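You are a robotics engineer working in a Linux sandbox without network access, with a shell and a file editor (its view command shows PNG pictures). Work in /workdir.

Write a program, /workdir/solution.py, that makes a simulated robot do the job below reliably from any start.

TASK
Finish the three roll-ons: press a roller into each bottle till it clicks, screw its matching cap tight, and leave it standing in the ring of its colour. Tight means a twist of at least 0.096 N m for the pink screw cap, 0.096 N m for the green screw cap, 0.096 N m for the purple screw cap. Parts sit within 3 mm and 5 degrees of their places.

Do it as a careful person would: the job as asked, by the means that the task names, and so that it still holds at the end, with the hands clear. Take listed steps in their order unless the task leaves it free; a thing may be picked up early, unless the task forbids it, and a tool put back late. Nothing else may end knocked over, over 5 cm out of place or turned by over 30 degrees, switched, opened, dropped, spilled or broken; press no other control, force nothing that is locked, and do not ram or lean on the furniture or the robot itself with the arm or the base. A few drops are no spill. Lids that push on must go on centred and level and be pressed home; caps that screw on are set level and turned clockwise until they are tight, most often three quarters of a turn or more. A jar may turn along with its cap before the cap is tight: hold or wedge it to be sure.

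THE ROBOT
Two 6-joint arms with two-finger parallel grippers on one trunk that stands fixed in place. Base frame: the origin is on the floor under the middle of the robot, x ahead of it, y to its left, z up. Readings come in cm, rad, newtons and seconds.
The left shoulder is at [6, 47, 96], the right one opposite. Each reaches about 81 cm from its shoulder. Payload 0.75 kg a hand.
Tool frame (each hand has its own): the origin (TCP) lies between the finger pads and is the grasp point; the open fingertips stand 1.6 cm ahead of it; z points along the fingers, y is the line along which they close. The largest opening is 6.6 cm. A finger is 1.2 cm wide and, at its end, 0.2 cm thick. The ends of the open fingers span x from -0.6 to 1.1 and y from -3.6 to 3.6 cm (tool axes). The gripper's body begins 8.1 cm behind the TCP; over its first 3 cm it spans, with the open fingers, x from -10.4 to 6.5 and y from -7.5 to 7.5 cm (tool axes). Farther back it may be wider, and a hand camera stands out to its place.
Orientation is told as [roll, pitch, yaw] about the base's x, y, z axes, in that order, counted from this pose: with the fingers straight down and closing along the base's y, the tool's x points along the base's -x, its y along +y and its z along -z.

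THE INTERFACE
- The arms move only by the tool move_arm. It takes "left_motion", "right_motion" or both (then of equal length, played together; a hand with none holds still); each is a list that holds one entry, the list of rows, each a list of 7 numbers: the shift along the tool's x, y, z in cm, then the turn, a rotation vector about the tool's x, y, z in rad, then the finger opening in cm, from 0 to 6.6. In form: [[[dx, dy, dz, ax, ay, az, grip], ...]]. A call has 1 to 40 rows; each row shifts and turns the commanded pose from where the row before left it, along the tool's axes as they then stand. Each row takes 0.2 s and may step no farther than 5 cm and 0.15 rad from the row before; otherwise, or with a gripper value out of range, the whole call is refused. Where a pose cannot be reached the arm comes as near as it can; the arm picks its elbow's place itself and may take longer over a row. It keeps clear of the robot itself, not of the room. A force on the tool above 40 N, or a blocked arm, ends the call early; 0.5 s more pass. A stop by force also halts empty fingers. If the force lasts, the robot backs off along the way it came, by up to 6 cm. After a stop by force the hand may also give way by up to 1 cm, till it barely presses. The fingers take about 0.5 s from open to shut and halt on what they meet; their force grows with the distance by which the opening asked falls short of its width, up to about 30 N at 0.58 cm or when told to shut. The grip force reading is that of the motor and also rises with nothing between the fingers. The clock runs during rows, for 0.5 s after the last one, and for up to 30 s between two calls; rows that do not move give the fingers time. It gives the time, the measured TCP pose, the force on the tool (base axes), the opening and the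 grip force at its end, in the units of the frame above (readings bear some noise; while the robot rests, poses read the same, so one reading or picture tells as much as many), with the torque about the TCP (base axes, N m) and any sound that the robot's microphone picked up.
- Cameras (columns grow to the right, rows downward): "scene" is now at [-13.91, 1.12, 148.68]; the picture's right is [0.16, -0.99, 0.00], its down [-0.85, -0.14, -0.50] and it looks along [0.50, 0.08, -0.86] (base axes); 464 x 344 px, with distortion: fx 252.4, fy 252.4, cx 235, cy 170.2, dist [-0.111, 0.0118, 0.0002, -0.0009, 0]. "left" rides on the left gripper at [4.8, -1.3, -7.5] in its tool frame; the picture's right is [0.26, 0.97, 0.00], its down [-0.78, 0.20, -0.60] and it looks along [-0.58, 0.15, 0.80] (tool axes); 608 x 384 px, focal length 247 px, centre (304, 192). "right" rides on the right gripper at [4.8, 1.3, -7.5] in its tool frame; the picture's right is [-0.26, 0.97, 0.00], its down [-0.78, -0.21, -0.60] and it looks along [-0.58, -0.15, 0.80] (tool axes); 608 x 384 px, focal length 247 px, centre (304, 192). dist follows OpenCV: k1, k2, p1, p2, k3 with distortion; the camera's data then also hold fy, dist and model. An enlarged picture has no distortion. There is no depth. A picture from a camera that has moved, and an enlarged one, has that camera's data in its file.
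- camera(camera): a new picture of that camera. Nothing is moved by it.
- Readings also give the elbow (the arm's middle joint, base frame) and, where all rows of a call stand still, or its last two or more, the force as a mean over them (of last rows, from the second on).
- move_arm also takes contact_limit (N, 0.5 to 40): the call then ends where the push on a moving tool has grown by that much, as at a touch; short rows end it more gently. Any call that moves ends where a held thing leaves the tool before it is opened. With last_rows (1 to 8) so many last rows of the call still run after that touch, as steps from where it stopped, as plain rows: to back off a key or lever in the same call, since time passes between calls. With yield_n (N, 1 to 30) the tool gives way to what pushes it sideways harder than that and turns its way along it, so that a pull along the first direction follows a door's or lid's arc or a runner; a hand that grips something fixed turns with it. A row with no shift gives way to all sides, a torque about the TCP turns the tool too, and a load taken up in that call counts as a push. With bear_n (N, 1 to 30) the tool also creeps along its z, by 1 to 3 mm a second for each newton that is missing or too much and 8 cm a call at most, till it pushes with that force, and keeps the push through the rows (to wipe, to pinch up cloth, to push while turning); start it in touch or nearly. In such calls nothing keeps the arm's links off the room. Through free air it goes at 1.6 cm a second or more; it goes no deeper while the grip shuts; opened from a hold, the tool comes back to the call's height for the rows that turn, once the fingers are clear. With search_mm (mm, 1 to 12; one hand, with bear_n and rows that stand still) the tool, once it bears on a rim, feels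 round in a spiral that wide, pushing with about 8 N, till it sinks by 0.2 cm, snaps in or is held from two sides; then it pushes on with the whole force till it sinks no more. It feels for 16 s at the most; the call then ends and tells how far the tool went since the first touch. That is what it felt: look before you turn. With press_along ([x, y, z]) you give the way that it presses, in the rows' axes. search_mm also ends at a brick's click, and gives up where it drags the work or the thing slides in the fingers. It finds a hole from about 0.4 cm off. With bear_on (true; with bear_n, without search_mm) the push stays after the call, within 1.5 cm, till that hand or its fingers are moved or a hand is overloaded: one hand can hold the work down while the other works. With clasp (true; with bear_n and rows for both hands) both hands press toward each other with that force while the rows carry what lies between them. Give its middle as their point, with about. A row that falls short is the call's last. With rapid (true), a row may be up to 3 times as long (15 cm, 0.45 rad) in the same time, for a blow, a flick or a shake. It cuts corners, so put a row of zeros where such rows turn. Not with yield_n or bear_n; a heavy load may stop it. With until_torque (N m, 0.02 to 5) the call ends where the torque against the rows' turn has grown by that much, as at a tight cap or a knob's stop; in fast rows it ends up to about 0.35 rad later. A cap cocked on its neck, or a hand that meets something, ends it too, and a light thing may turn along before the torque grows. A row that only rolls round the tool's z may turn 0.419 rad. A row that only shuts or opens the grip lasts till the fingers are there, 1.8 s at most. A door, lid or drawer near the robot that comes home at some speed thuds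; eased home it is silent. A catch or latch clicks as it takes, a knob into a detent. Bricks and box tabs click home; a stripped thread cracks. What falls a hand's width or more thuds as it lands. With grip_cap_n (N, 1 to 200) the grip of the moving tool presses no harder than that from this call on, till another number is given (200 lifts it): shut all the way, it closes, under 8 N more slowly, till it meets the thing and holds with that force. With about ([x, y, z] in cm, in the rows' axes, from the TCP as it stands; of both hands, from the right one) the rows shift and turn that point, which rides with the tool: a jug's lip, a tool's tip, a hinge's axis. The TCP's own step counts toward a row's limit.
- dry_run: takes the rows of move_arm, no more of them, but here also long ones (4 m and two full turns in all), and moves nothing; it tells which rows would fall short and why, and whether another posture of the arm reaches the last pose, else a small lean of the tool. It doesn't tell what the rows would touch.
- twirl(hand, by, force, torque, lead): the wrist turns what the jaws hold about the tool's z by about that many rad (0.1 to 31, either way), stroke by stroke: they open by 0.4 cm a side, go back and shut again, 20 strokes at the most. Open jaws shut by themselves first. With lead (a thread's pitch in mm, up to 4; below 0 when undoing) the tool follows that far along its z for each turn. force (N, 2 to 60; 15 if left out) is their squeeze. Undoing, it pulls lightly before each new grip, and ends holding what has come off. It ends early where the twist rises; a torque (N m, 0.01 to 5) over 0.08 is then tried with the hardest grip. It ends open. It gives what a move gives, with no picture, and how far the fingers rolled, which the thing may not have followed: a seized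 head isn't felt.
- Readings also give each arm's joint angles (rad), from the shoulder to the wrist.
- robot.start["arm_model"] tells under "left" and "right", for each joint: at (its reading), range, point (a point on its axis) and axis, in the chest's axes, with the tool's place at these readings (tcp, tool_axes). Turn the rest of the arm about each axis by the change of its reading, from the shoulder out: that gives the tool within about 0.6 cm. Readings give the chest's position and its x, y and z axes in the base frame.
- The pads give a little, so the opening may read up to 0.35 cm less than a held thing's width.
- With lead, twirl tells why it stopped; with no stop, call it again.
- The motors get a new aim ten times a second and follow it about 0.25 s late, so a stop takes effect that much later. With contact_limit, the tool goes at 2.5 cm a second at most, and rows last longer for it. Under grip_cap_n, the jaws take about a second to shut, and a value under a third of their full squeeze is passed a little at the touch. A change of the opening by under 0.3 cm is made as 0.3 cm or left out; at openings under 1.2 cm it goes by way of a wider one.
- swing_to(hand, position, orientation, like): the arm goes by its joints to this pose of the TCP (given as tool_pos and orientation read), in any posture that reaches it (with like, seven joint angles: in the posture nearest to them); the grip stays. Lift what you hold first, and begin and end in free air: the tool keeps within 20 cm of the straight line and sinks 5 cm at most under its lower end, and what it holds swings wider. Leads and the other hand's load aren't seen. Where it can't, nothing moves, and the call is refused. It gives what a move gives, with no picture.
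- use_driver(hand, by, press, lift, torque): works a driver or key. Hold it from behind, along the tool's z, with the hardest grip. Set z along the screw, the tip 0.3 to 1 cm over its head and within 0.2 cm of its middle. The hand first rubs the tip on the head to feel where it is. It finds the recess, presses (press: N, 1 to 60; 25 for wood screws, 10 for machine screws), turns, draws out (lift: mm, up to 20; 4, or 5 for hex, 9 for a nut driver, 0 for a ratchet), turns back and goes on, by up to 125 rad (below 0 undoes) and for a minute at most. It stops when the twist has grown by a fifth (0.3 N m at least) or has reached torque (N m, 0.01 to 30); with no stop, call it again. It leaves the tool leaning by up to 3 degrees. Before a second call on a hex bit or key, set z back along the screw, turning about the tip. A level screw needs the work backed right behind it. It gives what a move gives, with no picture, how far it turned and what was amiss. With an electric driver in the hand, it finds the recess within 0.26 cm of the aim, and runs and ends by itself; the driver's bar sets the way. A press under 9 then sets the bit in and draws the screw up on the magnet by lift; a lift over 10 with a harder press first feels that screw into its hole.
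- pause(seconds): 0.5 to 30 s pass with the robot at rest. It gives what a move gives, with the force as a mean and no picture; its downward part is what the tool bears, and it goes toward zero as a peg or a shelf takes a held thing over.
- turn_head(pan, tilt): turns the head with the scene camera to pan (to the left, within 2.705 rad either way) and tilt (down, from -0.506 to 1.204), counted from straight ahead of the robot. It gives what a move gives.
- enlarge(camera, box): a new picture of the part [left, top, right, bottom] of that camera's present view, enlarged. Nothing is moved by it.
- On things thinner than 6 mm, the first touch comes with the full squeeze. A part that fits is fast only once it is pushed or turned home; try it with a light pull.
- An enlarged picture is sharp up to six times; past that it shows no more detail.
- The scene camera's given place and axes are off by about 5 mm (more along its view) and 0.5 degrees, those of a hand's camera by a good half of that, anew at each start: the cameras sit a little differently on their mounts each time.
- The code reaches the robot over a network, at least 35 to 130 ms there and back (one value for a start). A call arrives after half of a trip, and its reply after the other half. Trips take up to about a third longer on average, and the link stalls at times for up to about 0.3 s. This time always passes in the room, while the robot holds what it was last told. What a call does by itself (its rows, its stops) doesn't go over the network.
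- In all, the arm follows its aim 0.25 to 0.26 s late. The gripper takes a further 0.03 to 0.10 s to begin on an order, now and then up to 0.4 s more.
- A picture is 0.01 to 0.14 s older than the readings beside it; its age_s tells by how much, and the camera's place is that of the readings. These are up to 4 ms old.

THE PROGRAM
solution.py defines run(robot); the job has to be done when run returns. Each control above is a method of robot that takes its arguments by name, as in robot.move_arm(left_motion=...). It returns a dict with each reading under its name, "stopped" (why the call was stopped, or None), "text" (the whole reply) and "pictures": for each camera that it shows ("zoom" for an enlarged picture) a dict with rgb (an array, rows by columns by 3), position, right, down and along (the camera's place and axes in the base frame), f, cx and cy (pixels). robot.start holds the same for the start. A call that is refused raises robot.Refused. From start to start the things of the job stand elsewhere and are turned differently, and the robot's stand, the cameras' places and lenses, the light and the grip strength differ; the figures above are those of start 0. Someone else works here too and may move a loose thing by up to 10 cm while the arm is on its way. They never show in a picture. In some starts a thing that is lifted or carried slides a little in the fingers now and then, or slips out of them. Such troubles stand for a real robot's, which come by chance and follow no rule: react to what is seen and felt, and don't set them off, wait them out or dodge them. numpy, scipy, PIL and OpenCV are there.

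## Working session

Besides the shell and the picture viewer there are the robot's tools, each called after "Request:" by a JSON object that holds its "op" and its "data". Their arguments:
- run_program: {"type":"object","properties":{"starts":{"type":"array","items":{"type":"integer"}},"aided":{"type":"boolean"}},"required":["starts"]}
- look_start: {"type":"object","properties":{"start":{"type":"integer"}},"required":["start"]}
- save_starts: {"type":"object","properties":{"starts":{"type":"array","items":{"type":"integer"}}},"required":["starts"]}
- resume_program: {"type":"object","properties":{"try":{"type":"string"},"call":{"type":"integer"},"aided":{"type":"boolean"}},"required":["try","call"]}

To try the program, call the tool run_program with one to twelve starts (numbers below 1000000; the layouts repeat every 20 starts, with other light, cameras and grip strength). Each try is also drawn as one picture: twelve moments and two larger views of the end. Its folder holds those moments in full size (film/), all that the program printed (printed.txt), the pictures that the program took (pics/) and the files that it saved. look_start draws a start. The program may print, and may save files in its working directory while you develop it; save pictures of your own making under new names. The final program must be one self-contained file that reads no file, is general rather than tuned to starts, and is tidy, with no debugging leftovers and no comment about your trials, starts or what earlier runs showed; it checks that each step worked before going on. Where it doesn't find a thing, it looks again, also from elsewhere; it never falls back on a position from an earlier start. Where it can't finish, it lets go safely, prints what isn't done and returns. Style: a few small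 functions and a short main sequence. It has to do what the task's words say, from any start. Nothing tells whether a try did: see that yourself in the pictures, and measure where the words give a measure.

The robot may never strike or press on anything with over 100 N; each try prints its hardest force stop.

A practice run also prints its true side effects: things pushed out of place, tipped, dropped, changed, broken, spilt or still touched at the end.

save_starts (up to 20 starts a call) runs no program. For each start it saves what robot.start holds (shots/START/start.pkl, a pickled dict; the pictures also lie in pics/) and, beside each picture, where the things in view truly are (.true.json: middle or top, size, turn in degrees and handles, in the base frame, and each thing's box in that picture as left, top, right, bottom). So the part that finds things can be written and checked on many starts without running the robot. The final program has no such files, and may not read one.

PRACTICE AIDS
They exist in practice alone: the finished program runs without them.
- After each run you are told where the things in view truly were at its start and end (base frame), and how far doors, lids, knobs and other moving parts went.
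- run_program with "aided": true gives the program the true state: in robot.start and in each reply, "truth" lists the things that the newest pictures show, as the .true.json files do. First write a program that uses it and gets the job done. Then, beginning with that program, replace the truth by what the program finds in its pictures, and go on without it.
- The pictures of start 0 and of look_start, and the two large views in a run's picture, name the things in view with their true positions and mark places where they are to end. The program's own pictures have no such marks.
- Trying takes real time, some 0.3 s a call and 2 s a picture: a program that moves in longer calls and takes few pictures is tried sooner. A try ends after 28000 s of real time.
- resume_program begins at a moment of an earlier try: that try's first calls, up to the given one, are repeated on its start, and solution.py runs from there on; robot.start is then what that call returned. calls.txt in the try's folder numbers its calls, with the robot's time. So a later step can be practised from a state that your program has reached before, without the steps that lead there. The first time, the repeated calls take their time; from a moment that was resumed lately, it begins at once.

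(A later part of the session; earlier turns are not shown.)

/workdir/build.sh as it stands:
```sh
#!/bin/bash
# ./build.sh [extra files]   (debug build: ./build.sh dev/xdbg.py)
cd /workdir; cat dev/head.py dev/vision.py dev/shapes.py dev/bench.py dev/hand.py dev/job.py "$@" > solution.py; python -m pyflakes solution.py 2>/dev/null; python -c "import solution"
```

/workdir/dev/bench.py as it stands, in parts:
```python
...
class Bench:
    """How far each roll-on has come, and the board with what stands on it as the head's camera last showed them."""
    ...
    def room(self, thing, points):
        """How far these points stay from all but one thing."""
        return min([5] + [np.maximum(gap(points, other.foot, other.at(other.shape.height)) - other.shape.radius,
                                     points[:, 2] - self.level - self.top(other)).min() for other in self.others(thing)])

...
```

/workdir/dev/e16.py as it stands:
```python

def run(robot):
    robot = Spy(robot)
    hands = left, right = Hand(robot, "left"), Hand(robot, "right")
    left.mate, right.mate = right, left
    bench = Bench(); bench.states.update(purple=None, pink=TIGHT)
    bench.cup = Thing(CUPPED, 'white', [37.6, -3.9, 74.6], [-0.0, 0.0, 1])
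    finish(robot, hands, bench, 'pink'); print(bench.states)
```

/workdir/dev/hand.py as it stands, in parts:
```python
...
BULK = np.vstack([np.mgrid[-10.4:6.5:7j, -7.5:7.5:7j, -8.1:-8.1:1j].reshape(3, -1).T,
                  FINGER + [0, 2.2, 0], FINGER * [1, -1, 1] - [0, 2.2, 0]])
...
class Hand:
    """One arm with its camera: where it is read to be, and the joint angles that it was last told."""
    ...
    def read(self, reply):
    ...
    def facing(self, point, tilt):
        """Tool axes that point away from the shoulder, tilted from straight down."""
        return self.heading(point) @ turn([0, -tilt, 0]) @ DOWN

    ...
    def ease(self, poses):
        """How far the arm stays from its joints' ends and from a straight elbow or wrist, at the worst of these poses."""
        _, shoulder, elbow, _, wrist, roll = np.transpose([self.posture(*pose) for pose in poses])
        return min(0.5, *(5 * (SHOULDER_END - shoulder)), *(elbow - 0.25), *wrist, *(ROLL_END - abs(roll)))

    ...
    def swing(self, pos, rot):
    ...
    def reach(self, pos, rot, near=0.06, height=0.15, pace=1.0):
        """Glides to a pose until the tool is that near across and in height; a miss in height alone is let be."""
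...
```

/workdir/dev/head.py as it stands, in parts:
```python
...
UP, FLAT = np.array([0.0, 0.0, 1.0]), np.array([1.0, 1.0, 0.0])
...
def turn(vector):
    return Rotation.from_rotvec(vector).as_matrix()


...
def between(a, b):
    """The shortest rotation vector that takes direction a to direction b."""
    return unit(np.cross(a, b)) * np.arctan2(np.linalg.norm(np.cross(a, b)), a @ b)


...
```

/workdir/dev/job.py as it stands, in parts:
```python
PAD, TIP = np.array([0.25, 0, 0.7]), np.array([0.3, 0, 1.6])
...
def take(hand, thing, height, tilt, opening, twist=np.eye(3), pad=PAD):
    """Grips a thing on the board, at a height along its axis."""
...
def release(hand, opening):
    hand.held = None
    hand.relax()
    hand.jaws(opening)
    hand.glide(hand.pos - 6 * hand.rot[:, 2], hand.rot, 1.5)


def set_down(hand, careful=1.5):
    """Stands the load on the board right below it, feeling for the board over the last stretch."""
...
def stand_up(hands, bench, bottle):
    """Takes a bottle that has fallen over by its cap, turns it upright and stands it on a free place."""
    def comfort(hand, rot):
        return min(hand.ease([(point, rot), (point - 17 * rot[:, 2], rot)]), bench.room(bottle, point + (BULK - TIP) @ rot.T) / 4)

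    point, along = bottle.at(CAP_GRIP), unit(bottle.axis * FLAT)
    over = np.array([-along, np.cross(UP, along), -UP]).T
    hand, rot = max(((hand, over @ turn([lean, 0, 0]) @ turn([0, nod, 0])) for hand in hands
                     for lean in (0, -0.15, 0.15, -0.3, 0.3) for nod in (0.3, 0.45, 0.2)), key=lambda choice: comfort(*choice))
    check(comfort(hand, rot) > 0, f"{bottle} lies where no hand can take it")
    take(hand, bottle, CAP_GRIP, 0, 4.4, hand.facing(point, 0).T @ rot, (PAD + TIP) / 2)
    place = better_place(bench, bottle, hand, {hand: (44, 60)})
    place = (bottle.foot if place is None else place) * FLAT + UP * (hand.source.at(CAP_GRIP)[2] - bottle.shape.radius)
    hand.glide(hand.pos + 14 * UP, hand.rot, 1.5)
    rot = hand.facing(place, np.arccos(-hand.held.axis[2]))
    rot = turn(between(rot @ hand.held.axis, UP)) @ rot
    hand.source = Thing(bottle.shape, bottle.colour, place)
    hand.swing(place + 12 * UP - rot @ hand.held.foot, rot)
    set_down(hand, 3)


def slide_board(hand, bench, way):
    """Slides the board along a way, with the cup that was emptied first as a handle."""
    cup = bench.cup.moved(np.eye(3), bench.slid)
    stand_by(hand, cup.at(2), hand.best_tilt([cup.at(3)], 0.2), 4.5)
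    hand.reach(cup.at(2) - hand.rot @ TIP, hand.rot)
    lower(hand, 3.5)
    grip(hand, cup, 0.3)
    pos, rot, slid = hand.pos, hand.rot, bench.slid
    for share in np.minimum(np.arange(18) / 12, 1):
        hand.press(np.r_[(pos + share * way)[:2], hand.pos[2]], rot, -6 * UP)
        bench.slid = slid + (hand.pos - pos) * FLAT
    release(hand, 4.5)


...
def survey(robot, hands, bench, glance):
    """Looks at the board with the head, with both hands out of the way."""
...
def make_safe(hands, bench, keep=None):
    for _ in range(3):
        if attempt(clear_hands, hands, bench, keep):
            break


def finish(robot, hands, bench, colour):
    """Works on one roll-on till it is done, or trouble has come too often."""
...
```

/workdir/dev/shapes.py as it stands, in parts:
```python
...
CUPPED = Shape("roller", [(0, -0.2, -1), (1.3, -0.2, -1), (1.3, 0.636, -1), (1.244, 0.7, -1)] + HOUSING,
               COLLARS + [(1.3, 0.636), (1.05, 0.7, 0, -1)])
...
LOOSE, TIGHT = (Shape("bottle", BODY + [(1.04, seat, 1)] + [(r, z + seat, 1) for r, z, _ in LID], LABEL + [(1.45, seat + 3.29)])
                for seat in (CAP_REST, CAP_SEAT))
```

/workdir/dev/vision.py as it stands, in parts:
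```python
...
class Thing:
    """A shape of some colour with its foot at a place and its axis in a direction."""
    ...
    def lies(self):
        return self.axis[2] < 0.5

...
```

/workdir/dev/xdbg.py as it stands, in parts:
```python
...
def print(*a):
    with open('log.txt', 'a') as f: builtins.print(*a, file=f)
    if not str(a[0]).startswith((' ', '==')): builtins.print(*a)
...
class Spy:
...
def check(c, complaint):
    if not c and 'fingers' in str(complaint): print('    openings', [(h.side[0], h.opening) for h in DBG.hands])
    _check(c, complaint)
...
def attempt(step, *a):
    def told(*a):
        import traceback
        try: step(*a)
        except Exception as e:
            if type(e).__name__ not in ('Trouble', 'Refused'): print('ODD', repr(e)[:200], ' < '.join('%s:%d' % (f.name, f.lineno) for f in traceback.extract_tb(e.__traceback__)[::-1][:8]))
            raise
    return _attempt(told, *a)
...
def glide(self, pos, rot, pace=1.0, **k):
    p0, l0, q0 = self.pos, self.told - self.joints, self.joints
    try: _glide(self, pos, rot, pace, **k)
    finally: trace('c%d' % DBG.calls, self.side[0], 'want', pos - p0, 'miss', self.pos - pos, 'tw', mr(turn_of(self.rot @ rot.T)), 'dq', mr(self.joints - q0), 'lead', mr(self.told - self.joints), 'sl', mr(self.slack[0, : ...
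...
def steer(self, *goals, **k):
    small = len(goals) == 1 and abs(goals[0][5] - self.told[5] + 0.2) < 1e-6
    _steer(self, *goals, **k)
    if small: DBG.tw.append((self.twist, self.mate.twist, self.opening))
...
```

```bash
cd /workdir && python - <<'EOF'
s=open('dev/job.py').read()
s=s.replace("for nod in (0.3, 0.45, 0.2))","for nod in (0.3, 0.5, 0.1))")
old=s[s.index("    hand.glide(hand.pos + 14 * UP, hand.rot, 1.5)"):s.index("def slide_board")]
new='''    hand.glide(hand.pos + 14 * UP, hand.rot, 1.5)
    hand.swing(hand.pos + 5 * UP, hand.facing(hand.pos, 0.4))
    rot = hand.facing(place, np.arccos(-hand.held.axis[2]))
    rot = turn(between(rot @ hand.held.axis, UP)) @ rot
    hand.swing(place + 14 * UP - rot @ hand.held.foot, rot)
    hand.source = Thing(bottle.shape, bottle.colour, place)
    hand.reach(place + 4 * UP - rot @ hand.held.foot, rot, 0.5, 0.5)
    set_down(hand, 4)


'''
s=s.replace(old,new); open('dev/job.py','w').write(s)
EOF
./build.sh dev/xdbg.py dev/e16.py
```

```text
(no output)
```

Request:
{"op": "resume_program", "data": {"try": "053_start60", "call": 531, "aided": true}}

```text
start 60: the program ran to its end; ended at 862 s after 90 calls; force stops 0; side effects: none; picture: runs/056_start60/film.png
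truly, at the start (base frame, cm): counter stand middle [56.5, -4.4, 76.2], turned -47.0 degrees; rose bottle middle [40.4, 16.8, 78.7], turned -47.0 degrees; mint bottle middle [48.2, 8.3, 78.7], turned -47.0 degrees; lavender bottle middle [39.5, 8.2, 78.7], turned -47.0 degrees; roller middle [30.0, 5.2, 76.4], turned -47.0 degrees; pink screw cap middle [64.0, -28.1, 76.6], turned -47.0 degrees; roller middle [33.7, 1.1, 76.4], turned -47.0 degrees; green screw cap middle [73.4, -22.8, 76.6], turned -47.0 degrees; roller middle [37.5, -2.9, 76.4], turned -47.0 degrees; purple screw cap middle [64.0, -19.2, 76.6], turned -47.0 degrees
truly, at the end (base frame, cm): counter stand middle [56.7, -4.3, 76.2], turned -46.0 degrees; rose bottle middle [53.0, -0.3, 79.7], turned 77.0 degrees; mint bottle middle [48.2, 8.4, 78.7], turned -47.0 degrees; lavender bottle middle [60.4, -8.2, 79.7], turned -80.0 degrees; roller middle [30.0, 5.3, 76.4], turned -47.0 degrees; pink screw cap middle [53.0, -0.3, 84.1], turned -45.0 degrees; green screw cap middle [73.4, -22.8, 76.6], turned -47.0 degrees; purple screw cap middle [60.4, -8.2, 84.1], turned 138.0 degrees
{'purple': None, 'green': <<run_path>.Shape object at 0x7f95ab9d6690>, 'pink': None}
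```

```bash
cd /workdir && cut -c1-220 runs/056_start60/log.txt | head -24; ls runs/056_start60/film
```

```text
  #0 c3 survey level 74.6 TIGpu[61.  -7.7] 0.55 OPEgr[47.7  8.9] 0.48 TIGpi[38.3  8.5] 0.57 CAPgr[ 73.1 -22.1] 0.98 RINgr[56.2 -3.7] 0.51 RINpi[52.5  0.2] 0.50 CUPwh[29.2  5.7] 0.33
== stand_up call 3 cpu 4 the pink bottle
  #1 c9 r TIGHT pink m 0.83 foot [38.58  7.88 76.49] ax [-0.32 -0.95] moved [ 0.29 -0.62  0.34] tool [ 7.37  0.43 14.4 ]
  #2 c10 r TIGHT pink m 0.74 foot [38.57  7.88 76.51] ax [-0.32 -0.95] moved [ 0.04 -0.01 -0.03] tool [ 7.42  0.42 14.36]
  #3 c12 r TIGHT pink m 0.74 foot [38.64  7.97 76.49] ax [-0.32 -0.95] moved [ 0.07  0.09 -0.02] tool [ 8.13 -0.   10.62]
  #4 c14 r TIGHT pink m 0.74 foot [38.67  8.01 76.39] ax [-0.32 -0.95] moved [ 0.03  0.04 -0.1 ] tool [7.74 0.07 7.75]
    grip r t 755.9 pos [35.88 -0.75 77.48] q [1.57 0.51 2.32] lead [  0  -4 -13   8  -1  -9] F [-4.0, -4.2, 0.7] Tz -0.07 op 2.81 
    lower r t 781.0 pos [35.93  3.76 83.84] q [ 1.83 -0.39  0.02] lead [ 4  2  4 13  5 -7] F [0.6, -1.5, 7.9] Tz -0.05 op 2.81 
    lowered 4.11 of 6.27, short 2.16
    release r t 785.7 pos [33.51 -0.83 87.1 ] q [ 2.06 -0.44  0.02] lead [  0 -40   2  13  -5  -9] F [3.1, 7.0, -3.7] Tz 0.0 op 4.81 
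  #5 c38 survey level 74.6 TIGpu[61.  -7.7] 0.54 OPEgr[47.7  8.9] 0.47 TIGpi[35.9  5.3] 0.52 CAPgr[ 73.1 -22.1] 0.97 RINgr[56.2 -3.7] 0.48 RINpi[52.5  0.2] 0.51 CUPwh[29.2  5.7] 0.31
        true rose bottle [36.4, 4.7, 78.7] yaw 91.0 tilt 0
        true pink screw cap [36.4, 4.7, 83.1] yaw -30.0 tilt 0
== put_in_ring call 38 cpu 8 the pink bottle
  #6 c42 r TIGHT pink m 0.76 foot [36.4   4.34 74.47] ax [-0.    0.01] moved [ 0.52 -0.92 -0.09] tool [ 3.05 -0.94 14.18]
  #7 c43 r TIGHT pink m 0.73 foot [36.39  4.36 74.45] ax [0.   0.01] moved [ 0.    0.01 -0.01] tool [ 2.99 -0.93 14.19]
  #8 c45 r TIGHT pink m 0.72 foot [36.37  4.45 74.46] ax [-0.    0.01] moved [-0.03  0.06 -0.01] tool [ 2.47 -0.13  9.37]
  #9 c47 r TIGHT pink m 0.71 foot [36.4   4.55 74.52] ax [-0. -0.] moved [0.03 0.09 0.05] tool [2.79 0.03 6.56]
    grip r t 807.6 pos [36.27  4.32 79.39] q [ 1.54  0.22 -0.08] lead [ -4 -29  -1  19  -2 -19] F [2.8, 6.0, -0.3] Tz -0.04 op 3.11 
    carry r t 815.8 pos [49.6  -2.71 87.56] q [ 1.36  0.48 -0.07] lead [ -2 -50   3  -1  -7   5] F [6.9, 5.9, -2.7] Tz 0.01 op 3.11 
  #10 c55 r TIGHT pink m 0.82 foot [49.8  -2.44 82.69] ax [ 0. -0.] moved [0.14 0.14 0.1 ] tool [ 2.56 -0.04  4.06] LOAD 1
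  #11 c55 r RING pink m 0.85 foot [53.08 -0.46 76.82] ax [0.01 0.  ] moved [ 0.57 -0.67 -0.29] tool [ 3.16 -1.13 10.95] rel [-3.32 -1.99  5.85]
  #12 c56 r TIGHT pink m 0.81 foot [49.79 -2.44 82.7 ] ax [ 0. -0.] moved [ 0.  0. -0.] tool [ 2.56 -0.04  4.06] LOAD 1
  #13 c56 r RING pink m 0.82 foot [53.08 -0.44 76.81] ax [ 0. -0.] moved [-0.01  0.01 -0.01] tool [ 3.15 -1.13 10.98] rel [-3.31 -1.99  5.88]
00_735s.png
01_736s.png
02_736s.png
03_775s.png
04_775s.png
05_791s.png
06_791s.png
07_833s.png
08_833s.png
09_862s.png
10_862s.png
11_862s.png
```

```bash
cd /workdir && cp -r dev old/ctx7/dev_standup1
cat > dev/e18.py <<'EOF'

def run(robot):
    robot = Spy(robot)
    hands = left, right = Hand(robot, "left"), Hand(robot, "right")
    left.mate, right.mate = right, left
    bench = Bench(); bench.states.update(purple=None, pink=TIGHT)
    bench.cup = Thing(CUPPED, 'white', [37.6, -3.9, 74.6], [-0.0, 0.0, 1])
    for roll, place in ((0, (41, 5)), (1.2, (41, 5)), (-1.2, (39, 10)), (2.3, (40, 6)), (-2.4, (40, 8))):
        survey(robot, hands, bench, 0)
        b = bench.bottles['pink']
        if not b or b.lies(): print('GIVE UP'); break
        take(right, b, 4.2, 0.66, 5.5)
        right.glide(right.pos + 9 * UP, right.rot, 2)
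        p = np.array([*place, 79.8])
        rot = right.facing(p, 0.1) @ turn([0, 0, roll])
        right.reach(p + 8 * UP, right.facing(p, 0.1), 1, 1)
        right.reach(p + 8 * UP, rot, 1, 1)
        right.reach(p, rot, 0.3, 0.3)
        release(right, 6.6)
        print('TOPPLED', roll)
        for glance in range(4):
            try:
                survey(robot, hands, bench, glance); b = bench.bottles['pink']
                check(b, 'not seen')
                if not b.lies(): print('STANDS', b.foot); break
                stand_up(hands, bench, b)
            except Exception as e:
                print('Trouble', e); make_safe(hands, bench)
    finish(robot, hands, bench, 'pink'); print(bench.states['pink'])
EOF
./build.sh dev/xdbg.py dev/e18.py
```

```text
(no output)
```

Request:
{"op": "resume_program", "data": {"try": "053_start60", "call": 503, "aided": true}}

```text
start 60: the program crashed; ended at 729 s after 25 calls; force stops 0; side effects: none; picture: runs/057_start60/film.png
truly, at the start (base frame, cm): counter stand middle [56.5, -4.4, 76.2], turned -47.0 degrees; rose bottle middle [40.4, 16.8, 78.7], turned -47.0 degrees; mint bottle middle [48.2, 8.3, 78.7], turned -47.0 degrees; lavender bottle middle [39.5, 8.2, 78.7], turned -47.0 degrees; roller middle [30.0, 5.2, 76.4], turned -47.0 degrees; pink screw cap middle [64.0, -28.1, 76.6], turned -47.0 degrees; roller middle [33.7, 1.1, 76.4], turned -47.0 degrees; green screw cap middle [73.4, -22.8, 76.6], turned -47.0 degrees; roller middle [37.5, -2.9, 76.4], turned -47.0 degrees; purple screw cap middle [64.0, -19.2, 76.6], turned -47.0 degrees
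truly, at the end (base frame, cm): counter stand middle [56.7, -4.3, 76.2], turned -46.0 degrees; rose bottle middle [36.9, 11.7, 78.7], turned -79.0 degrees; mint bottle middle [48.2, 8.4, 78.7], turned -47.0 degrees; lavender bottle middle [60.4, -8.2, 79.7], turned -80.0 degrees; roller middle [30.0, 5.3, 76.4], turned -47.0 degrees; pink screw cap middle [36.9, 11.7, 83.1], turned 160.0 degrees; roller middle [36.9, 11.7, 83.2], turned -61.0 degrees; green screw cap middle [73.4, -22.8, 76.6], turned -47.0 degrees; roller middle [60.4, -8.2, 84.2], turned -71.0 degrees; purple screw cap middle [60.4, -8.2, 84.1], turned 138.0 degrees; roll-on kit board middle [53.9, -6.7, 74.9], turned -47.0 degrees; roll-on leaflet middle [81.0, 14.6, 87.3], turned -48.0 degrees
Traceback (most recent call last):
  File "solution.py", line 1206, in run
    right.glide(right.pos + 9 * UP, right.rot, 2)
    ~~~~~~~~~~~^^^^^^^^^^^^^^^^^^^^^^^^^^^^^^^^^^
  File "solution.py", line 1169, in glide
    try: _glide(self, pos, rot, pace, **k)
         ~~~~~~^^^^^^^^^^^^^^^^^^^^^^^^^^^
  File "solution.py", line 530, in glide
    self.steer(taut, taut + way, pace=pace)
    ~~~~~~~~~~^^^^^^^^^^^^^^^^^^^^^^^^^^^^^
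  File "solution.py", line 1175, in steer
    _steer(self, *goals, **k)
    ~~~~~~^^^^^^^^^^^^^^^^^^^
  File "solution.py", line 514, in steer
    self.play(rows + [[0] * 6 + [self.grip]])
    ~~~~~~~~~^^^^^^^^^^^^^^^^^^^^^^^^^^^^^^^^
  File "solution.py", line 518, in play
    self.note(self.robot.move_arm(**{self.side + "_motion": [np.array(rows[first:first + 40]).tolist()]}, **options))
    ~~~~~~~~~^^^^^^^^^^^^^^^^^^^^^^^^^^^^^^^^^^^^^^^^^^^^^^^^^^^^^^^^^^^^^^^^^^^^^^^^^^^^^^^^^^^^^^^^^^^^^^^^^^^^^^^^
  File "solution.py", line 443, in note
    check(not reply.get("stopped"), reply.get("stopped"))
    ~~~~~^^^^^^^^^^^^^^^^^^^^^^^^^^^^^^^^^^^^^^^^^^^^^^^^
  File "solution.py", line 1124, in check
    _check(c, complaint)
    ~~~~~~^^^^^^^^^^^^^^
  File "solution.py", line 18, in check
    raise Trouble(complaint)
<run_path>.Trouble: stopped in row 7 (right hand): the held thing left the tool; the commanded pose is now the measured one
```

```bash
cd /workdir && cat > dev/e18.py <<'EOF'

def topple(right, b, roll, place):
    take(right, b, 4.2, 0.66, 5.5)
    right.glide(right.pos + 9 * UP, right.rot, 2)
    p = np.array([*place, 79.8])
    rot = right.facing(p, 0.1) @ turn([0, 0, roll])
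    right.reach(p + 8 * UP, right.facing(p, 0.1), 1, 1)
    right.reach(p + 8 * UP, rot, 1, 1)
    right.reach(p, rot, 0.3, 0.3)
    release(right, 6.6)
    print('TOPPLED', roll)

def run(robot):
    robot = Spy(robot)
    hands = left, right = Hand(robot, "left"), Hand(robot, "right")
    left.mate, right.mate = right, left
    bench = Bench(); bench.states.update(purple=None, pink=TIGHT)
    bench.cup = Thing(CUPPED, 'white', [37.6, -3.9, 74.6], [-0.0, 0.0, 1])
    survey(robot, hands, bench, 0)
    for roll, place in ((0, (41, 5)), (0, (41, 5)), (1.2, (41, 5)), (-1.2, (39, 10)), (2.3, (40, 6)), (-2.4, (40, 8))):
        b = bench.bottles['pink']
        if not b or b.lies(): print('GIVE UP'); break
        if not attempt(topple, right, b, roll, place): make_safe(hands, bench)
        for glance in range(4):
            try:
                survey(robot, hands, bench, glance); b = bench.bottles['pink']
                check(b, 'not seen')
                if not b.lies(): print('STANDS', b.foot); break
                stand_up(hands, bench, b)
            except Exception as e:
                print('Trouble', e); make_safe(hands, bench)
    finish(robot, hands, bench, 'pink'); print(bench.states['pink'])
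EOF
./build.sh dev/xdbg.py dev/e18.py
```

```text
(no output)
```

Request:
{"op": "resume_program", "data": {"try": "053_start60", "call": 503, "aided": true}}

```text
start 60: the program ran to its end; ended at 1133 s after 300 calls; force stops 0; side effects: none; picture: runs/058_start60/film.png
truly, at the start (base frame, cm): counter stand middle [56.5, -4.4, 76.2], turned -47.0 degrees; rose bottle middle [40.4, 16.8, 78.7], turned -47.0 degrees; mint bottle middle [48.2, 8.3, 78.7], turned -47.0 degrees; lavender bottle middle [39.5, 8.2, 78.7], turned -47.0 degrees; roller middle [30.0, 5.2, 76.4], turned -47.0 degrees; pink screw cap middle [64.0, -28.1, 76.6], turned -47.0 degrees; roller middle [33.7, 1.1, 76.4], turned -47.0 degrees; green screw cap middle [73.4, -22.8, 76.6], turned -47.0 degrees; roller middle [37.5, -2.9, 76.4], turned -47.0 degrees; purple screw cap middle [64.0, -19.2, 76.6], turned -47.0 degrees
truly, at the end (base frame, cm): counter stand middle [56.8, -4.1, 76.2], turned -48.0 degrees; rose bottle middle [53.1, -0.1, 79.7], turned -86.0 degrees; mint bottle middle [48.2, 8.4, 78.7], turned -47.0 degrees; lavender bottle middle [60.5, -8.1, 79.7], turned -81.0 degrees; roller middle [30.0, 5.3, 76.4], turned -47.0 degrees; pink screw cap middle [53.1, -0.1, 84.1], turned 153.0 degrees; green screw cap middle [73.4, -22.8, 76.6], turned -47.0 degrees; purple screw cap middle [60.5, -8.1, 84.1], turned 137.0 degrees
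Trouble: a place is out of reach
STANDS [36.95 12.71 74.57]
Trouble: a place is out of reach
STANDS [36.82 12.62 74.58]
Trouble: a place is out of reach
STANDS [36.79 12.74 74.58]
Trouble: a place is out of reach
STANDS [37.15 12.59 74.56]
Trouble: a place is out of reach
STANDS [37.27 12.46 74.55]
Trouble: a place is out of reach
STANDS [37.07 12.52 74.6 ]
None
```

```bash
cd /workdir && python - <<'EOF'
s=open('dev/e18.py').read()
s=s.replace("attempt(topple, right, b, roll, place)","attempt(topple, left, b, roll, place)").replace("((0, (41, 5)), (0, (41, 5)), (1.2, (41, 5)), (-1.2, (39, 10)), (2.3, (40, 6)), (-2.4, (40, 8)))","((0, (40, 9)), (1.2, (40, 8)), (-1.2, (39, 10)), (2.3, (39, 10)), (-2.4, (39, 10)), (0.5, (39, 12)))")
open('dev/e18.py','w').write(s)
EOF
./build.sh dev/xdbg.py dev/e18.py
```

```text
(no output)
```

Request:
{"op": "resume_program", "data": {"try": "053_start60", "call": 503, "aided": true}}

```text
start 60: the program ran to its end; ended at 1395 s after 462 calls; force stops 0; side effects: none; picture: runs/059_start60/film.png
truly, at the start (base frame, cm): counter stand middle [56.5, -4.4, 76.2], turned -47.0 degrees; rose bottle middle [40.4, 16.8, 78.7], turned -47.0 degrees; mint bottle middle [48.2, 8.3, 78.7], turned -47.0 degrees; lavender bottle middle [39.5, 8.2, 78.7], turned -47.0 degrees; roller middle [30.0, 5.2, 76.4], turned -47.0 degrees; pink screw cap middle [64.0, -28.1, 76.6], turned -47.0 degrees; roller middle [33.7, 1.1, 76.4], turned -47.0 degrees; green screw cap middle [73.4, -22.8, 76.6], turned -47.0 degrees; roller middle [37.5, -2.9, 76.4], turned -47.0 degrees; purple screw cap middle [64.0, -19.2, 76.6], turned -47.0 degrees
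truly, at the end (base frame, cm): counter stand middle [56.5, -4.4, 76.2], turned -46.0 degrees; rose bottle middle [40.6, 6.8, 76.5], turned -133.0 degrees; mint bottle middle [48.0, 8.2, 78.7], turned -48.0 degrees; lavender bottle middle [60.3, -8.3, 79.7], turned -80.0 degrees; roller middle [29.8, 5.1, 76.4], turned -47.0 degrees; pink screw cap middle [43.8, 3.8, 76.5], turned -132.0 degrees; green screw cap middle [73.3, -22.8, 76.6], turned -47.0 degrees; purple screw cap middle [60.3, -8.3, 84.1], turned 139.0 degrees; roll-on kit board middle [53.8, -6.8, 74.9], turned -47.0 degrees; roll-on leaflet middle [81.0, 14.6, 87.3], turned -48.0 degrees
TOPPLED 0
Trouble it found no way there; nothing moved
Trouble it found no way there; nothing moved
Trouble it found no way there; nothing moved
Trouble it found no way there; nothing moved
GIVE UP
Trouble: it found no way there; nothing moved
Trouble: it found no way there; nothing moved
Trouble: it found no way there; nothing moved
Trouble: it found no way there; nothing moved
Trouble: it found no way there; nothing moved
Trouble: it found no way there; nothing moved
<<run_path>.Shape object at 0x7f001b9035c0>
```

```bash
cd /workdir && cut -c1-220 runs/059_start60/log.txt | head -50; sed -n '520,565p' runs/059_start60/calls.txt | tr '\n' ';'
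```

```text
  #0 c3 survey level 74.6 TIGpu[61.  -7.7] 0.55 OPEgr[47.7  9. ] 0.47 TIGpi[36.6 12.4] 0.56 CAPgr[ 72.9 -22.1] 0.98 RINgr[56.2 -3.7] 0.52 RINpi[52.5  0.2] 0.50 CUPwh[29.3  5.8] 0.37
  #1 c9 l TIGHT pink m 0.83 foot [36.78 11.01 74.94] ax [-0.02  0.01] moved [ 0.2  -1.44  0.37] tool [ 1.54 -0.82 14.85]
  #2 c10 l TIGHT pink m 0.75 foot [36.8  11.04 74.96] ax [-0.02  0.01] moved [0.06 0.01 0.01] tool [ 1.52 -0.77 14.83]
    ! 12 move_arm t 712.6 left hand out of reach, approached as far as the arm can: row 2 (row 2: the arm can't take that pose from this posture; short by 0.5 cm and 0.017 rad)
    ! 15 move_arm t 716.0 left hand out of reach, approached as far as the arm can: row 1 (row 1: the arm can't take that pose from this posture; short by 0.5 cm and 0.035 rad)
    ! 17 move_arm t 718.1 left hand out of reach, approached as far as the arm can: row 2 (row 2: the arm can't take that pose from this posture; short by 0.3 cm and 0.017 rad)
  #3 c19 l TIGHT pink m 0.74 foot [36.36 10.69 75.1 ] ax [-0.01  0.01] moved [-0.36 -0.39  0.23] tool [2.99 0.41 9.7 ]
    ! 20 move_arm t 720.7 left hand out of reach, approached as far as the arm can: row 2 (row 2: the arm can't take that pose from this posture; short by 1.0 cm and 0.035 rad)
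  #4 c24 l TIGHT pink m 0.66 foot [36.55 10.9  74.91] ax [-0.01  0.02] moved [ 0.21  0.17 -0.16] tool [2.73 0.47 6.69]
    grip l t 732.5 pos [36.32 11.12 79.75] q [ 2.12 -0.07 -0.05] lead [  5 -27   6  68  14 -73] F [4.5, -3.5, 0.5] Tz -0.06 op 3.11 
    release l t 744.8 pos [39.12  9.36 85.33] q [1.43 1.05 0.01] lead [  3 -33 -15  -4  16  -2] F [-0.4, -1.2, -3.9] Tz 0.01 op 6.59 
TOPPLED 0
  #5 c41 survey level 74.6 TIGpu[61.  -7.7] 0.55 OPEgr[47.7  9. ] 0.37 TIGpi[38.5 10.7] 0.74 CAPgr[ 72.9 -22.1] 0.98 RINgr[56.2 -3.7] 0.52 RINpi[52.5  0.2] 0.50 CUPwh[29.2  5.8] 0.34
        true rose bottle [42.0, 7.6, 76.5] yaw -131.0 tilt 90
        true pink screw cap [45.3, 4.8, 76.5] yaw -131.0 tilt 90
== stand_up call 41 cpu 8 the pink bottle
  #6 c47 r TIGHT pink m 0.68 foot [38.96  9.79 76.68] ax [ 0.76 -0.65] moved [ 0.43 -0.9   0.46] tool [ 7.38  0.13 10.78]
  #7 c48 r TIGHT pink m 0.63 foot [39.04  9.79 76.55] ax [ 0.76 -0.65] moved [ 0.07 -0.   -0.07] tool [ 7.36  0.16 10.83]
  #8 c50 r TIGHT pink m 0.69 foot [39.07  9.89 76.52] ax [ 0.76 -0.65] moved [ 0.03  0.1  -0.03] tool [8.82 0.11 7.15]
  #9 c52 r TIGHT pink m 0.60 foot [39.11  9.97 76.61] ax [ 0.76 -0.65] moved [0.04 0.08 0.09] tool [8.9  0.01 4.2 ]
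    grip r t 769.1 pos [45.59  3.92 77.4 ] q [0.71 1.02 1.54] lead [  1  -4 -24   3   3   4] F [-8.5, -10.9, 1.5] Tz 0.02 op 2.77 
Trouble it found no way there; nothing moved
== clear_hands call 55 cpu 10
    lower r t 802.7 pos [45.73  4.03 77.26] q [0.71 1.01 1.55] lead [ 4 -7 -6 -4  5  3] F [3.6, 2.7, 10.1] Tz 0.07 op 2.77 
    lowered 8.42 of 10.50, short 2.08
    release r t 807.8 pos [45.09  1.9  82.45] q [0.9  1.01 1.53] lead [  2 -46 -16   0  17   3] F [8.6, 10.4, -1.9] Tz -0.01 op 4.77 
  #10 c79 survey level 74.6 TIGpu[61.  -7.8] 0.54 OPEgr[47.8  8.9] 0.39 TIGpi[38.6 10.8] 0.76 CAPgr[ 73.  -22.2] 0.99 RINgr[56.3 -3.8] 0.51 RINpi[52.6  0.1] 0.49 CUPwh[29.3  5.7] 0.37
        true rose bottle [42.1, 7.8, 76.5] yaw -131.0 tilt 90
        true pink screw cap [45.3, 4.9, 76.5] yaw -131.0 tilt 90
== stand_up call 79 cpu 14 the pink bottle
  #11 c83 r TIGHT pink m 0.69 foot [39.12 10.   76.36] ax [ 0.76 -0.65] moved [ 0.47 -0.78  0.14] tool [ 7.52 -0.35 11.64]
  #12 c84 r TIGHT pink m 0.64 foot [39.09  9.98 76.4 ] ax [ 0.76 -0.65] moved [-0.02 -0.01  0.06] tool [ 7.52 -0.29 11.57]
  #13 c86 r TIGHT pink m 0.67 foot [39.05 10.05 76.62] ax [ 0.76 -0.65] moved [-0.04  0.07  0.23] tool [ 8.82 -0.09  7.08]
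  #14 c88 r TIGHT pink m 0.59 foot [39.15 10.1  76.63] ax [ 0.75 -0.66] moved [0.1  0.05 0.01] tool [8.68 0.01 4.2 ]
    grip r t 838.3 pos [45.74  3.98 77.52] q [0.73 1.   1.54] lead [  0 -49  -4  -3  -9   4] F [2.5, 3.3, -0.2] Tz 0.01 op 2.77 
Trouble it found no way there; nothing moved
== clear_hands call 97 cpu 17
    lower r t 874.1 pos [45.77  4.05 77.48] q [0.73 0.99 1.55] lead [ -5   7 -11  -1  -4  -2] F [-10.9, -12.4, 7.9] Tz 0.13 op 2.77 
    lowered 8.34 of 10.50, short 2.16
    release r t 878.6 pos [45.01  2.22 82.87] q [0.88 1.03 1.54] lead [ -3 -56   9   4  -6  -9] F [8.1, 10.3, -1.2] Tz -0.05 op 4.77 
  #15 c123 survey level 74.6 TIGpu[60.8 -7.8] 0.54 OPEgr[47.5  8.9] 0.35 TIGpi[38.6 10.9] 0.74 CAPgr[ 72.9 -22.2] 0.97 RINgr[56.1 -3.7] 0.53 RINpi[52.4  0.1] 0.45 CUPwh[29.1  5.7] 0.34
        true rose bottle [42.2, 7.9, 76.5] yaw -132.0 tilt 90
        true pink screw cap [45.4, 5.0, 76.5] yaw -132.0 tilt 90
== stand_up call 123 cpu 20 the pink bottle
  #16 c127 r TIGHT pink m 0.66 foot [39.08 10.19 76.3 ] ax [ 0.75 -0.66] moved [ 0.52 -0.69  0.05] tool [ 7.19  0.16 13.05]
  #17 c128 r TIGHT pink m 0.62 foot [39.09 10.2  76.3 ] ax [ 0.75 -0.66] moved [-0.   -0.01  0.02] tool [ 7.2   0.2  13.02]
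  #18 c130 r TIGHT pink m 0.60 foot [39.08 10.21 76.48] ax [ 0.76 -0.65] moved [-0.    0.01  0.18] tool [8.58 0.26 8.74]
  #19 c132 r TIGHT pink m 0.63 foot [39.13 10.23 76.64] ax [ 0.76 -0.65] moved [0.04 0.02 0.16] tool [8.4  0.15 5.78]
    grip r t 903.3 pos [45.68  4.   77.05] q [0.64 1.08 1.37] lead [  2 -28 -11  -5   5   1] F [3.2, 3.6, 0.9] Tz 0.01 op 2.77 
Trouble it found no way there; nothing moved
520 718.1 s move_arm;521 719.3 s move_arm;522 719.3 s enlarge;523 720.7 s move_arm;524 722.5 s move_arm;525 724.0 s move_arm;526 725.1 s move_arm;527 725.2 s enlarge;528 727.3 s move_arm;529 728.6 s move_arm;530 730.0 s move_arm;531 731.2 s move_arm;532 732.5 s move_arm;533 734.5 s move_arm;534 736.6 s move_arm;535 737.8 s move_arm;536 740.4 s move_arm;537 741.5 s move_arm;538 742.9 s move_arm;539 744.8 s move_arm;540 746.6 s move_arm;541 748.3 s swing_to;542 749.4 s turn_head;543 749.4 s camera;544 749.5 s enlarge;545 755.6 s swing_to;546 757.1 s pause;547 757.2 s camera;548 758.6 s move_arm;549 760.3 s move_arm;550 760.4 s enlarge;551 761.1 s enlarge;552 763.7 s move_arm;553 763.8 s enlarge;554 765.7 s move_arm;555 765.8 s enlarge;556 767.7 s move_arm;557 769.1 s move_arm;558 772.5 s move_arm;559 774.8 s move_arm;560 777.6 s move_arm;561 779.1 s move_arm;562 781.5 s move_arm;563 782.9 s move_arm;564 785.9 s move_arm;565 787.4 s move_arm;
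```

```bash
cd /workdir && python - <<'EOF'
s=open('dev/job.py').read()
s=s.replace("""    hand.swing(hand.pos + 5 * UP, hand.facing(hand.pos, 0.4))
""","""    hand.steer(np.append(hand.told[:5], 0))
""").replace("hand.glide(hand.pos + 14 * UP, hand.rot, 1.5)","hand.glide(hand.pos + 16 * UP, hand.rot, 1.5)")
s=s.replace("""        return min(hand.ease([(point, rot), (point - 17 * rot[:, 2], rot)]), bench.room(bottle, point + (BULK - TIP) @ rot.T) / 4)
""","""        poses = [(point + way, rot) for way in (0, -17 * rot[:, 2], 17 * UP)]
        return min(hand.ease(poses), bench.room(bottle, point + (BULK - TIP) @ rot.T) / 4)
""")
open('dev/job.py','w').write(s)
EOF
./build.sh dev/xdbg.py dev/e18.py
```

```text
(no output)
```

Request:
{"op": "resume_program", "data": {"try": "053_start60", "call": 503, "aided": true}}

```text
start 60: the program ran to its end; ended at 1314 s after 434 calls; force stops 0; side effects: none; picture: runs/060_start60/film.png
truly, at the start (base frame, cm): counter stand middle [56.5, -4.4, 76.2], turned -47.0 degrees; rose bottle middle [40.4, 16.8, 78.7], turned -47.0 degrees; mint bottle middle [48.2, 8.3, 78.7], turned -47.0 degrees; lavender bottle middle [39.5, 8.2, 78.7], turned -47.0 degrees; roller middle [30.0, 5.2, 76.4], turned -47.0 degrees; pink screw cap middle [64.0, -28.1, 76.6], turned -47.0 degrees; roller middle [33.7, 1.1, 76.4], turned -47.0 degrees; green screw cap middle [73.4, -22.8, 76.6], turned -47.0 degrees; roller middle [37.5, -2.9, 76.4], turned -47.0 degrees; purple screw cap middle [64.0, -19.2, 76.6], turned -47.0 degrees
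truly, at the end (base frame, cm): counter stand middle [56.7, -4.3, 76.2], turned -46.0 degrees; rose bottle middle [37.9, 14.0, 76.5], turned -141.0 degrees; mint bottle middle [48.2, 8.4, 78.7], turned -47.0 degrees; lavender bottle middle [60.4, -8.2, 79.7], turned -80.0 degrees; roller middle [30.0, 5.3, 76.4], turned -47.0 degrees; pink screw cap middle [40.6, 10.6, 76.5], turned -141.0 degrees; green screw cap middle [73.4, -22.8, 76.6], turned -47.0 degrees; purple screw cap middle [60.4, -8.2, 84.1], turned 138.0 degrees; roll-on kit board middle [53.9, -6.7, 74.9], turned -47.0 degrees; roll-on leaflet middle [81.0, 14.6, 87.3], turned -48.0 degrees
TOPPLED 0
Trouble it found no way there; nothing moved
Trouble the pink bottle is not seen where it was
Trouble it found no way there; nothing moved
Trouble it found no way there; nothing moved
GIVE UP
Trouble: it found no way there; nothing moved
Trouble: it found no way there; nothing moved
Trouble: it found no way there; nothing moved
Trouble: the pink bottle is not seen where it was
Trouble: it found no way there; nothing moved
Trouble: the pink bottle is not seen where it was
<<run_path>.Shape object at 0x7f054642b5c0>
```

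```bash
cd /workdir && cut -c1-220 runs/060_start60/log.txt | sed -n '12,60p'; cut -c1-200 runs/060_start60/trace.txt | sed -n '20,36p'; sed -n '553,565p' runs/060_start60/calls.txt | tr '\n' ';'
```

```text
    ! 24 move_arm t 725.7 left hand out of reach, approached as far as the arm can: row 2 (row 2: the arm can't take that pose from this posture; short by 0.8 cm and 0.052 rad)
    ! 25 move_arm t 726.6 left hand out of reach, approached as far as the arm can: row 2 (row 2: the arm can't take that pose from this posture; short by 0.7 cm and 0.052 rad)
    ! 26 move_arm t 728.1 left hand out of reach, approached as far as the arm can: row 2 (row 2: the arm can't take that pose from this posture; short by 0.5 cm and 0.035 rad)
  #4 c28 l TIGHT pink m 0.71 foot [35.72 11.32 74.35] ax [-0.01  0.  ] moved [-0.72  0.5  -0.65] tool [ 4.23 -0.28  6.31]
    grip l t 740.8 pos [35.49 11.57 79.13] q [2.17 0.17 3.08] lead [  1 -46 -11  56 -11 -39] F [-1.6, -0.2, 0.2] Tz 0.02 op 3.11 
    ! 39 move_arm t 744.6 left hand out of reach, approached as far as the arm can: row 4 (row 4: joint 4, 6 at its end (1 is at the shoulder); short by 0.9 cm and 0.105 rad)
    ! 40 move_arm t 746.2 left hand out of reach, approached as far as the arm can: row 5 (row 5: joint 4, 6 at its end (1 is at the shoulder); short by 0.5 cm and 0.07 rad)
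    ! 41 move_arm t 747.3 left hand out of reach, approached as far as the arm can: row 3 (row 3: joint 4, 6 at its end (1 is at the shoulder); short by 0.8 cm and 0.105 rad)
    ! 42 move_arm t 748.3 left hand out of reach, approached as far as the arm can: row 2 (row 2: joint 4, 6 at its end (1 is at the shoulder); short by 0.5 cm and 0.07 rad)
    ! 43 move_arm t 749.2 left hand out of reach, approached as far as the arm can: row 2 (row 2: joint 4, 6 at its end (1 is at the shoulder); short by 0.3 cm and 0.07 rad)
    ! 44 move_arm t 750.2 left hand out of reach, approached as far as the arm can: row 2 (row 2: joint 4, 6 at its end (1 is at the shoulder); short by 0.6 cm and 0.07 rad)
    ! 45 move_arm t 751.2 left hand out of reach, approached as far as the arm can: row 2 (row 2: joint 4, 6 at its end (1 is at the shoulder); short by 0.6 cm and 0.07 rad)
    ! 46 move_arm t 752.1 left hand out of reach, approached as far as the arm can: row 2 (row 2: joint 4, 6 at its end (1 is at the shoulder); short by 0.6 cm and 0.07 rad)
    ! 47 move_arm t 753.1 left hand out of reach, approached as far as the arm can: row 2 (row 2: joint 4, 6 at its end (1 is at the shoulder); short by 0.6 cm and 0.07 rad)
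    ! 48 move_arm t 754.0 left hand out of reach, approached as far as the arm can: row 2 (row 2: joint 4, 6 at its end (1 is at the shoulder); short by 0.6 cm and 0.07 rad)
    ! 49 move_arm t 755.0 left hand out of reach, approached as far as the arm can: row 2 (row 2: joint 4, 6 at its end (1 is at the shoulder); short by 0.3 cm and 0.07 rad)
    ! 50 move_arm t 756.0 left hand out of reach, approached as far as the arm can: row 2 (row 2: joint 4, 6 at its end (1 is at the shoulder); short by 0.3 cm and 0.07 rad)
    ! 51 move_arm t 756.9 left hand out of reach, approached as far as the arm can: row 2 (row 2: joint 4, 6 at its end (1 is at the shoulder); short by 0.4 cm and 0.07 rad)
    ! 52 move_arm t 757.9 left hand out of reach, approached as far as the arm can: row 2 (row 2: joint 4, 6 at its end (1 is at the shoulder); short by 0.3 cm and 0.07 rad)
    ! 53 move_arm t 758.8 left hand out of reach, approached as far as the arm can: row 2 (row 2: joint 4, 6 at its end (1 is at the shoulder); short by 0.3 cm and 0.07 rad)
    ! 54 move_arm t 759.8 left hand out of reach, approached as far as the arm can: row 2 (row 2: joint 4, 6 at its end (1 is at the shoulder); short by 0.4 cm and 0.07 rad)
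    ! 55 move_arm t 761.8 left hand out of reach, approached as far as the arm can: row 7 (row 7: joint 4, 6 at its end (1 is at the shoulder); short by 0.9 cm and 0.052 rad)
    ! 56 move_arm t 763.1 left hand out of reach, approached as far as the arm can: row 4 (row 4: joint 4, 6 at its end (1 is at the shoulder); short by 1.0 cm and 0.052 rad)
    ! 57 move_arm t 764.5 left hand out of reach, approached as far as the arm can: row 4 (row 4: joint 4, 6 at its end (1 is at the shoulder); short by 0.9 cm and 0.052 rad)
    ! 58 move_arm t 765.5 left hand out of reach, approached as far as the arm can: row 2 (row 2: joint 4, 6 at its end (1 is at the shoulder); short by 0.5 cm and 0.07 rad)
    ! 59 move_arm t 766.4 left hand out of reach, approached as far as the arm can: row 2 (row 2: joint 4, 6 at its end (1 is at the shoulder); short by 0.5 cm and 0.07 rad)
    ! 60 move_arm t 767.4 left hand out of reach, approached as far as the arm can: row 2 (row 2: joint 4, 6 at its end (1 is at the shoulder); short by 0.6 cm and 0.07 rad)
    ! 61 move_arm t 768.3 left hand out of reach, approached as far as the arm can: row 2 (row 2: joint 4, 6 at its end (1 is at the shoulder); short by 0.6 cm and 0.07 rad)
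    ! 62 move_arm t 769.3 left hand out of reach, approached as far as the arm can: row 2 (row 2: joint 4, 6 at its end (1 is at the shoulder); short by 0.5 cm and 0.07 rad)
    release l t 773.5 pos [38.94 10.36 83.23] q [ 1.46 -1.04  3.07] lead [ -2 -89 -14  15 -12  -8] F [0.2, -0.4, -3.2] Tz 0.0 op 6.59 
TOPPLED 0
  #5 c70 survey level 74.6 TIGpu[61.  -7.7] 0.55 OPEgr[47.6  9. ] 0.45 TIGpi[33.8 15.7] 0.72 CAPgr[ 73.1 -22.1] 0.98 RINgr[56.2 -3.7] 0.51 RINpi[52.5  0.2] 0.51 CUPwh[29.2  5.8] 0.34
        true rose bottle [37.2, 12.5, 76.5] yaw -135.0 tilt 90
        true pink screw cap [40.2, 9.4, 76.5] yaw -135.0 tilt 90
== stand_up call 70 cpu 7 the pink bottle
  #6 c74 l TIGHT pink m 0.66 foot [34.95 14.91 76.76] ax [ 0.73 -0.68] moved [ 1.16 -0.77  0.47] tool [ 7.58  0.39 11.15]
  #7 c75 l TIGHT pink m 0.66 foot [34.95 14.91 76.78] ax [ 0.73 -0.68] moved [-0.02 -0.02  0.04] tool [ 7.56  0.39 11.1 ]
  #8 c80 l TIGHT pink m 0.62 foot [34.74 14.82 76.51] ax [ 0.73 -0.68] moved [-0.21 -0.09 -0.27] tool [ 9.12 -0.06  7.64]
  #9 c86 l TIGHT pink m 0.60 foot [34.52 14.77 76.69] ax [ 0.72 -0.69] moved [-0.23 -0.04  0.18] tool [ 8.93 -0.05  3.88]
    grip l t 813.4 pos [40.92  8.4  77.8 ] q [1.16 1.2  0.18] lead [ -2 -46 -12  -1   8   1] F [4.6, -7.0, -0.8] Tz 0.03 op 2.81 
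Trouble it found no way there; nothing moved
== clear_hands call 93 cpu 10
    lower l t 844.5 pos [40.93  8.24 77.61] q [1.16 1.19 0.06] lead [ 4 -2  4 -5 -9  2] F [2.6, -3.1, 11.7] Tz 0.07 op 2.81 
    lowered 8.13 of 10.50, short 2.37
    release l t 849.1 pos [40.58  7.33 83.88] q [1.09 1.34 0.05] lead [  2 -49 -15   4   3  -5] F [-0.9, 1.2, -2.7] Tz 0.0 op 4.81 
  #10 c119 survey level 74.6 TIGpu[61.  -7.8] 0.55 OPEgr[47.7  8.9] 0.46 TIGpi[34.9 16.2] 0.75 CAPgr[ 73.  -22.2] 0.97 RINgr[56.3 -3.8] 0.60 RINpi[52.6  0.1] 0.50 CUPwh[29.3  5.7] 0.28
        true rose bottle [37.7, 12.8, 76.5] yaw -141.0 tilt 90
        true pink screw cap [40.4, 9.4, 76.5] yaw -141.0 tilt 90
== stand_up call 119 cpu 14 the pink bottle
c31 l want [-0.06 -0.03  0.1 ] miss [ 0.09 -0.01 -0.07] tw [ -3  -9 -11] dq [ -1   0   0 -13   5  13] lead [  3 -32  -1  46 -12 -31] sl [  0 -32 -10] [  3 -23  -1] F [1.0, -0.6, 1.5] op 5.51 
c32 l want [-0.09  0.01  0.  ] miss [ 0.04  0.08 -0.07] tw [ 0 -6 -8] dq [ 0  0  2 12 -2 -8] lead [  4 -33   0  34  -9 -22] sl [  0 -33 -10] [  4 -23   0] F [1.4, -1.0, 2.0] op 5.51 
c33 l want [-0.04 -0.08  0.14] miss [-0.04  0.08 -0.17] tw [ 2 -6 -6] dq [  3   0   1  24  -1 -22] lead [  3 -36   0  10  -8  -1] sl [  0 -36 -10] [  3 -23   0] F [2.2, -1.1, -0.2] op 5.51 
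c34 l want [ 0.04 -0.08  0.17] miss [-0.06  0.09 -0.19] tw [ 1 -5 -4] dq [ 1  0  1  5  1 -1] lead [  3 -40  -2   5  -9   1] sl [  0 -40 -10] [  3 -23   0] F [2.9, -2.5, -0.5] op 5.51 
c35 l want [ 0.06 -0.09  0.19] miss [-0.1   0.02 -0.17] tw [ -1  -5 -10] dq [ -1   0   0 -32   2  27] lead [  3 -43 -12  37 -11 -26] sl [  0 -43 -12] [  3 -23   0] F [-0.3, 0.4, -1.1] op 5.51 
c36 l want [ 0.1  -0.02  0.17] miss [-0.03  0.06 -0.15] tw [-3 -5 -7] dq [-2  0  1 -1  2  3] lead [  0 -46 -13  38 -13 -29] sl [  0 -46 -12] [  3 -23   0] F [-1.9, 1.9, 0.5] op 5.51 
c38 l want [0. 0. 9.] miss [-0.35  0.21 -0.77] tw [-1 23 -3] dq [  -6 -241  -20   24 -275  -20] lead [   7  -57  -23 -179  -19  173] sl [  0 -53 -18] [  3 -23   0] F [-0.9, -0.8, -5.3] op 2.81 
c39 l want [ 4.86 -2.78  0.44] miss [-3.58  3.03 -0.32] tw [-386 -324  -17] dq [ -28   22  -81  -15 -134    9] lead [  2 -38  -9  13  -7  -8] sl [  1 -53 -13] [  3 -32   0] F [-3.8, 4.9, 0.1] op 2.81 
c40 l want [ 3.58 -3.03  0.  ] miss [-0.88  0.97 -0.24] tw [-151  -61  -14] dq [ -32  212 -453   13 -595  -11] lead [  2 -42  -7  15  -6  -9] sl [  2 -53  -9] [  3 -38   0] F [-4.2, 4.7, -0.4] op 2.81
c41 l want [ 0.88 -0.97  0.56] miss [-0.4   0.48 -0.5 ] tw [-95  -4 -16] dq [  -2   61 -119   -5 -137    7] lead [  2 -46  -5  18  -5 -10] sl [  2 -53  -6] [  2 -43   0] F [-5.5, 5.3, -1.5] op 2.81 le
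c42 l want [ 0.4  -0.48  0.5 ] miss [-0.04  0.37 -0.39] tw [-73  22 -15] dq [ -5  28 -57   1 -63  -1] lead [  2 -48  -3  19  -5 -11] sl [  2 -53  -5] [  2 -46   0] F [-5.5, 5.6, -0.4] op 2.81 left han
c43 l want [ 0.04 -0.37  0.  ] miss [ 0.09  0.29 -0.15] tw [-60  34 -15] dq [ -1  18 -27  -1 -27   1] lead [  2 -49  -2  20  -5 -11] sl [  2 -53  -3] [  2 -48   0] F [-6.1, 5.3, -1.5] op 2.81 left han
c44 l want [-0.09 -0.29  0.54] miss [ 0.1   0.3  -0.57] tw [-56  38 -17] dq [ 0  4 -5  0 -7 -2] lead [  2 -50  -2  21  -4 -12] sl [  2 -53  -2] [  2 -49   0] F [-5.3, 5.6, -0.5] op 2.81 left hand out 
c45 l want [-0.1  -0.3   0.57] miss [ 0.1   0.31 -0.57] tw [-56  38 -17] dq [0 0 0 0 0 0] lead [  2 -51  -1  21  -4 -12] sl [  2 -53  -1] [  2 -51   0] F [-4.9, 4.7, -1.3] op 2.81 left hand out of rea
c46 l want [-0.1  -0.31  0.57] miss [ 0.12  0.3  -0.56] tw [-56  38 -15] dq [ 0  0 -1  0 -1  2] lead [  2 -52  -1  21  -4 -12] sl [  2 -53  -1] [  2 -52   0] F [-5.4, 4.8, -0.5] op 2.81 left hand out 
c47 l want [-0.12 -0.3   0.56] miss [ 0.1   0.32 -0.55] tw [-55  39 -14] dq [ 0  0 -1  0 -3  0] lead [  2 -52   0  21  -4 -12] sl [  2 -53   0] [  2 -52   0] F [-4.7, 4.6, -1.5] op 2.81 left hand out 
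c48 l want [-0.1  -0.32  0.55] miss [ 0.16  0.28 -0.37] tw [-52  43 -16] dq [ -1   3 -12   1 -14  -2] lead [  2 -52   0  21  -4 -12] sl [  2 -53   0] [  2 -52   0] F [-5.4, 6.0, -1.4] op 2.81 left han
553 756.0 s move_arm;554 756.9 s move_arm;555 757.9 s move_arm;556 758.8 s move_arm;557 759.8 s move_arm;558 761.8 s move_arm;559 763.1 s move_arm;560 764.5 s move_arm;561 765.5 s move_arm;562 766.4 s move_arm;563 767.4 s move_arm;564 768.3 s move_arm;565 769.3 s move_arm;
```

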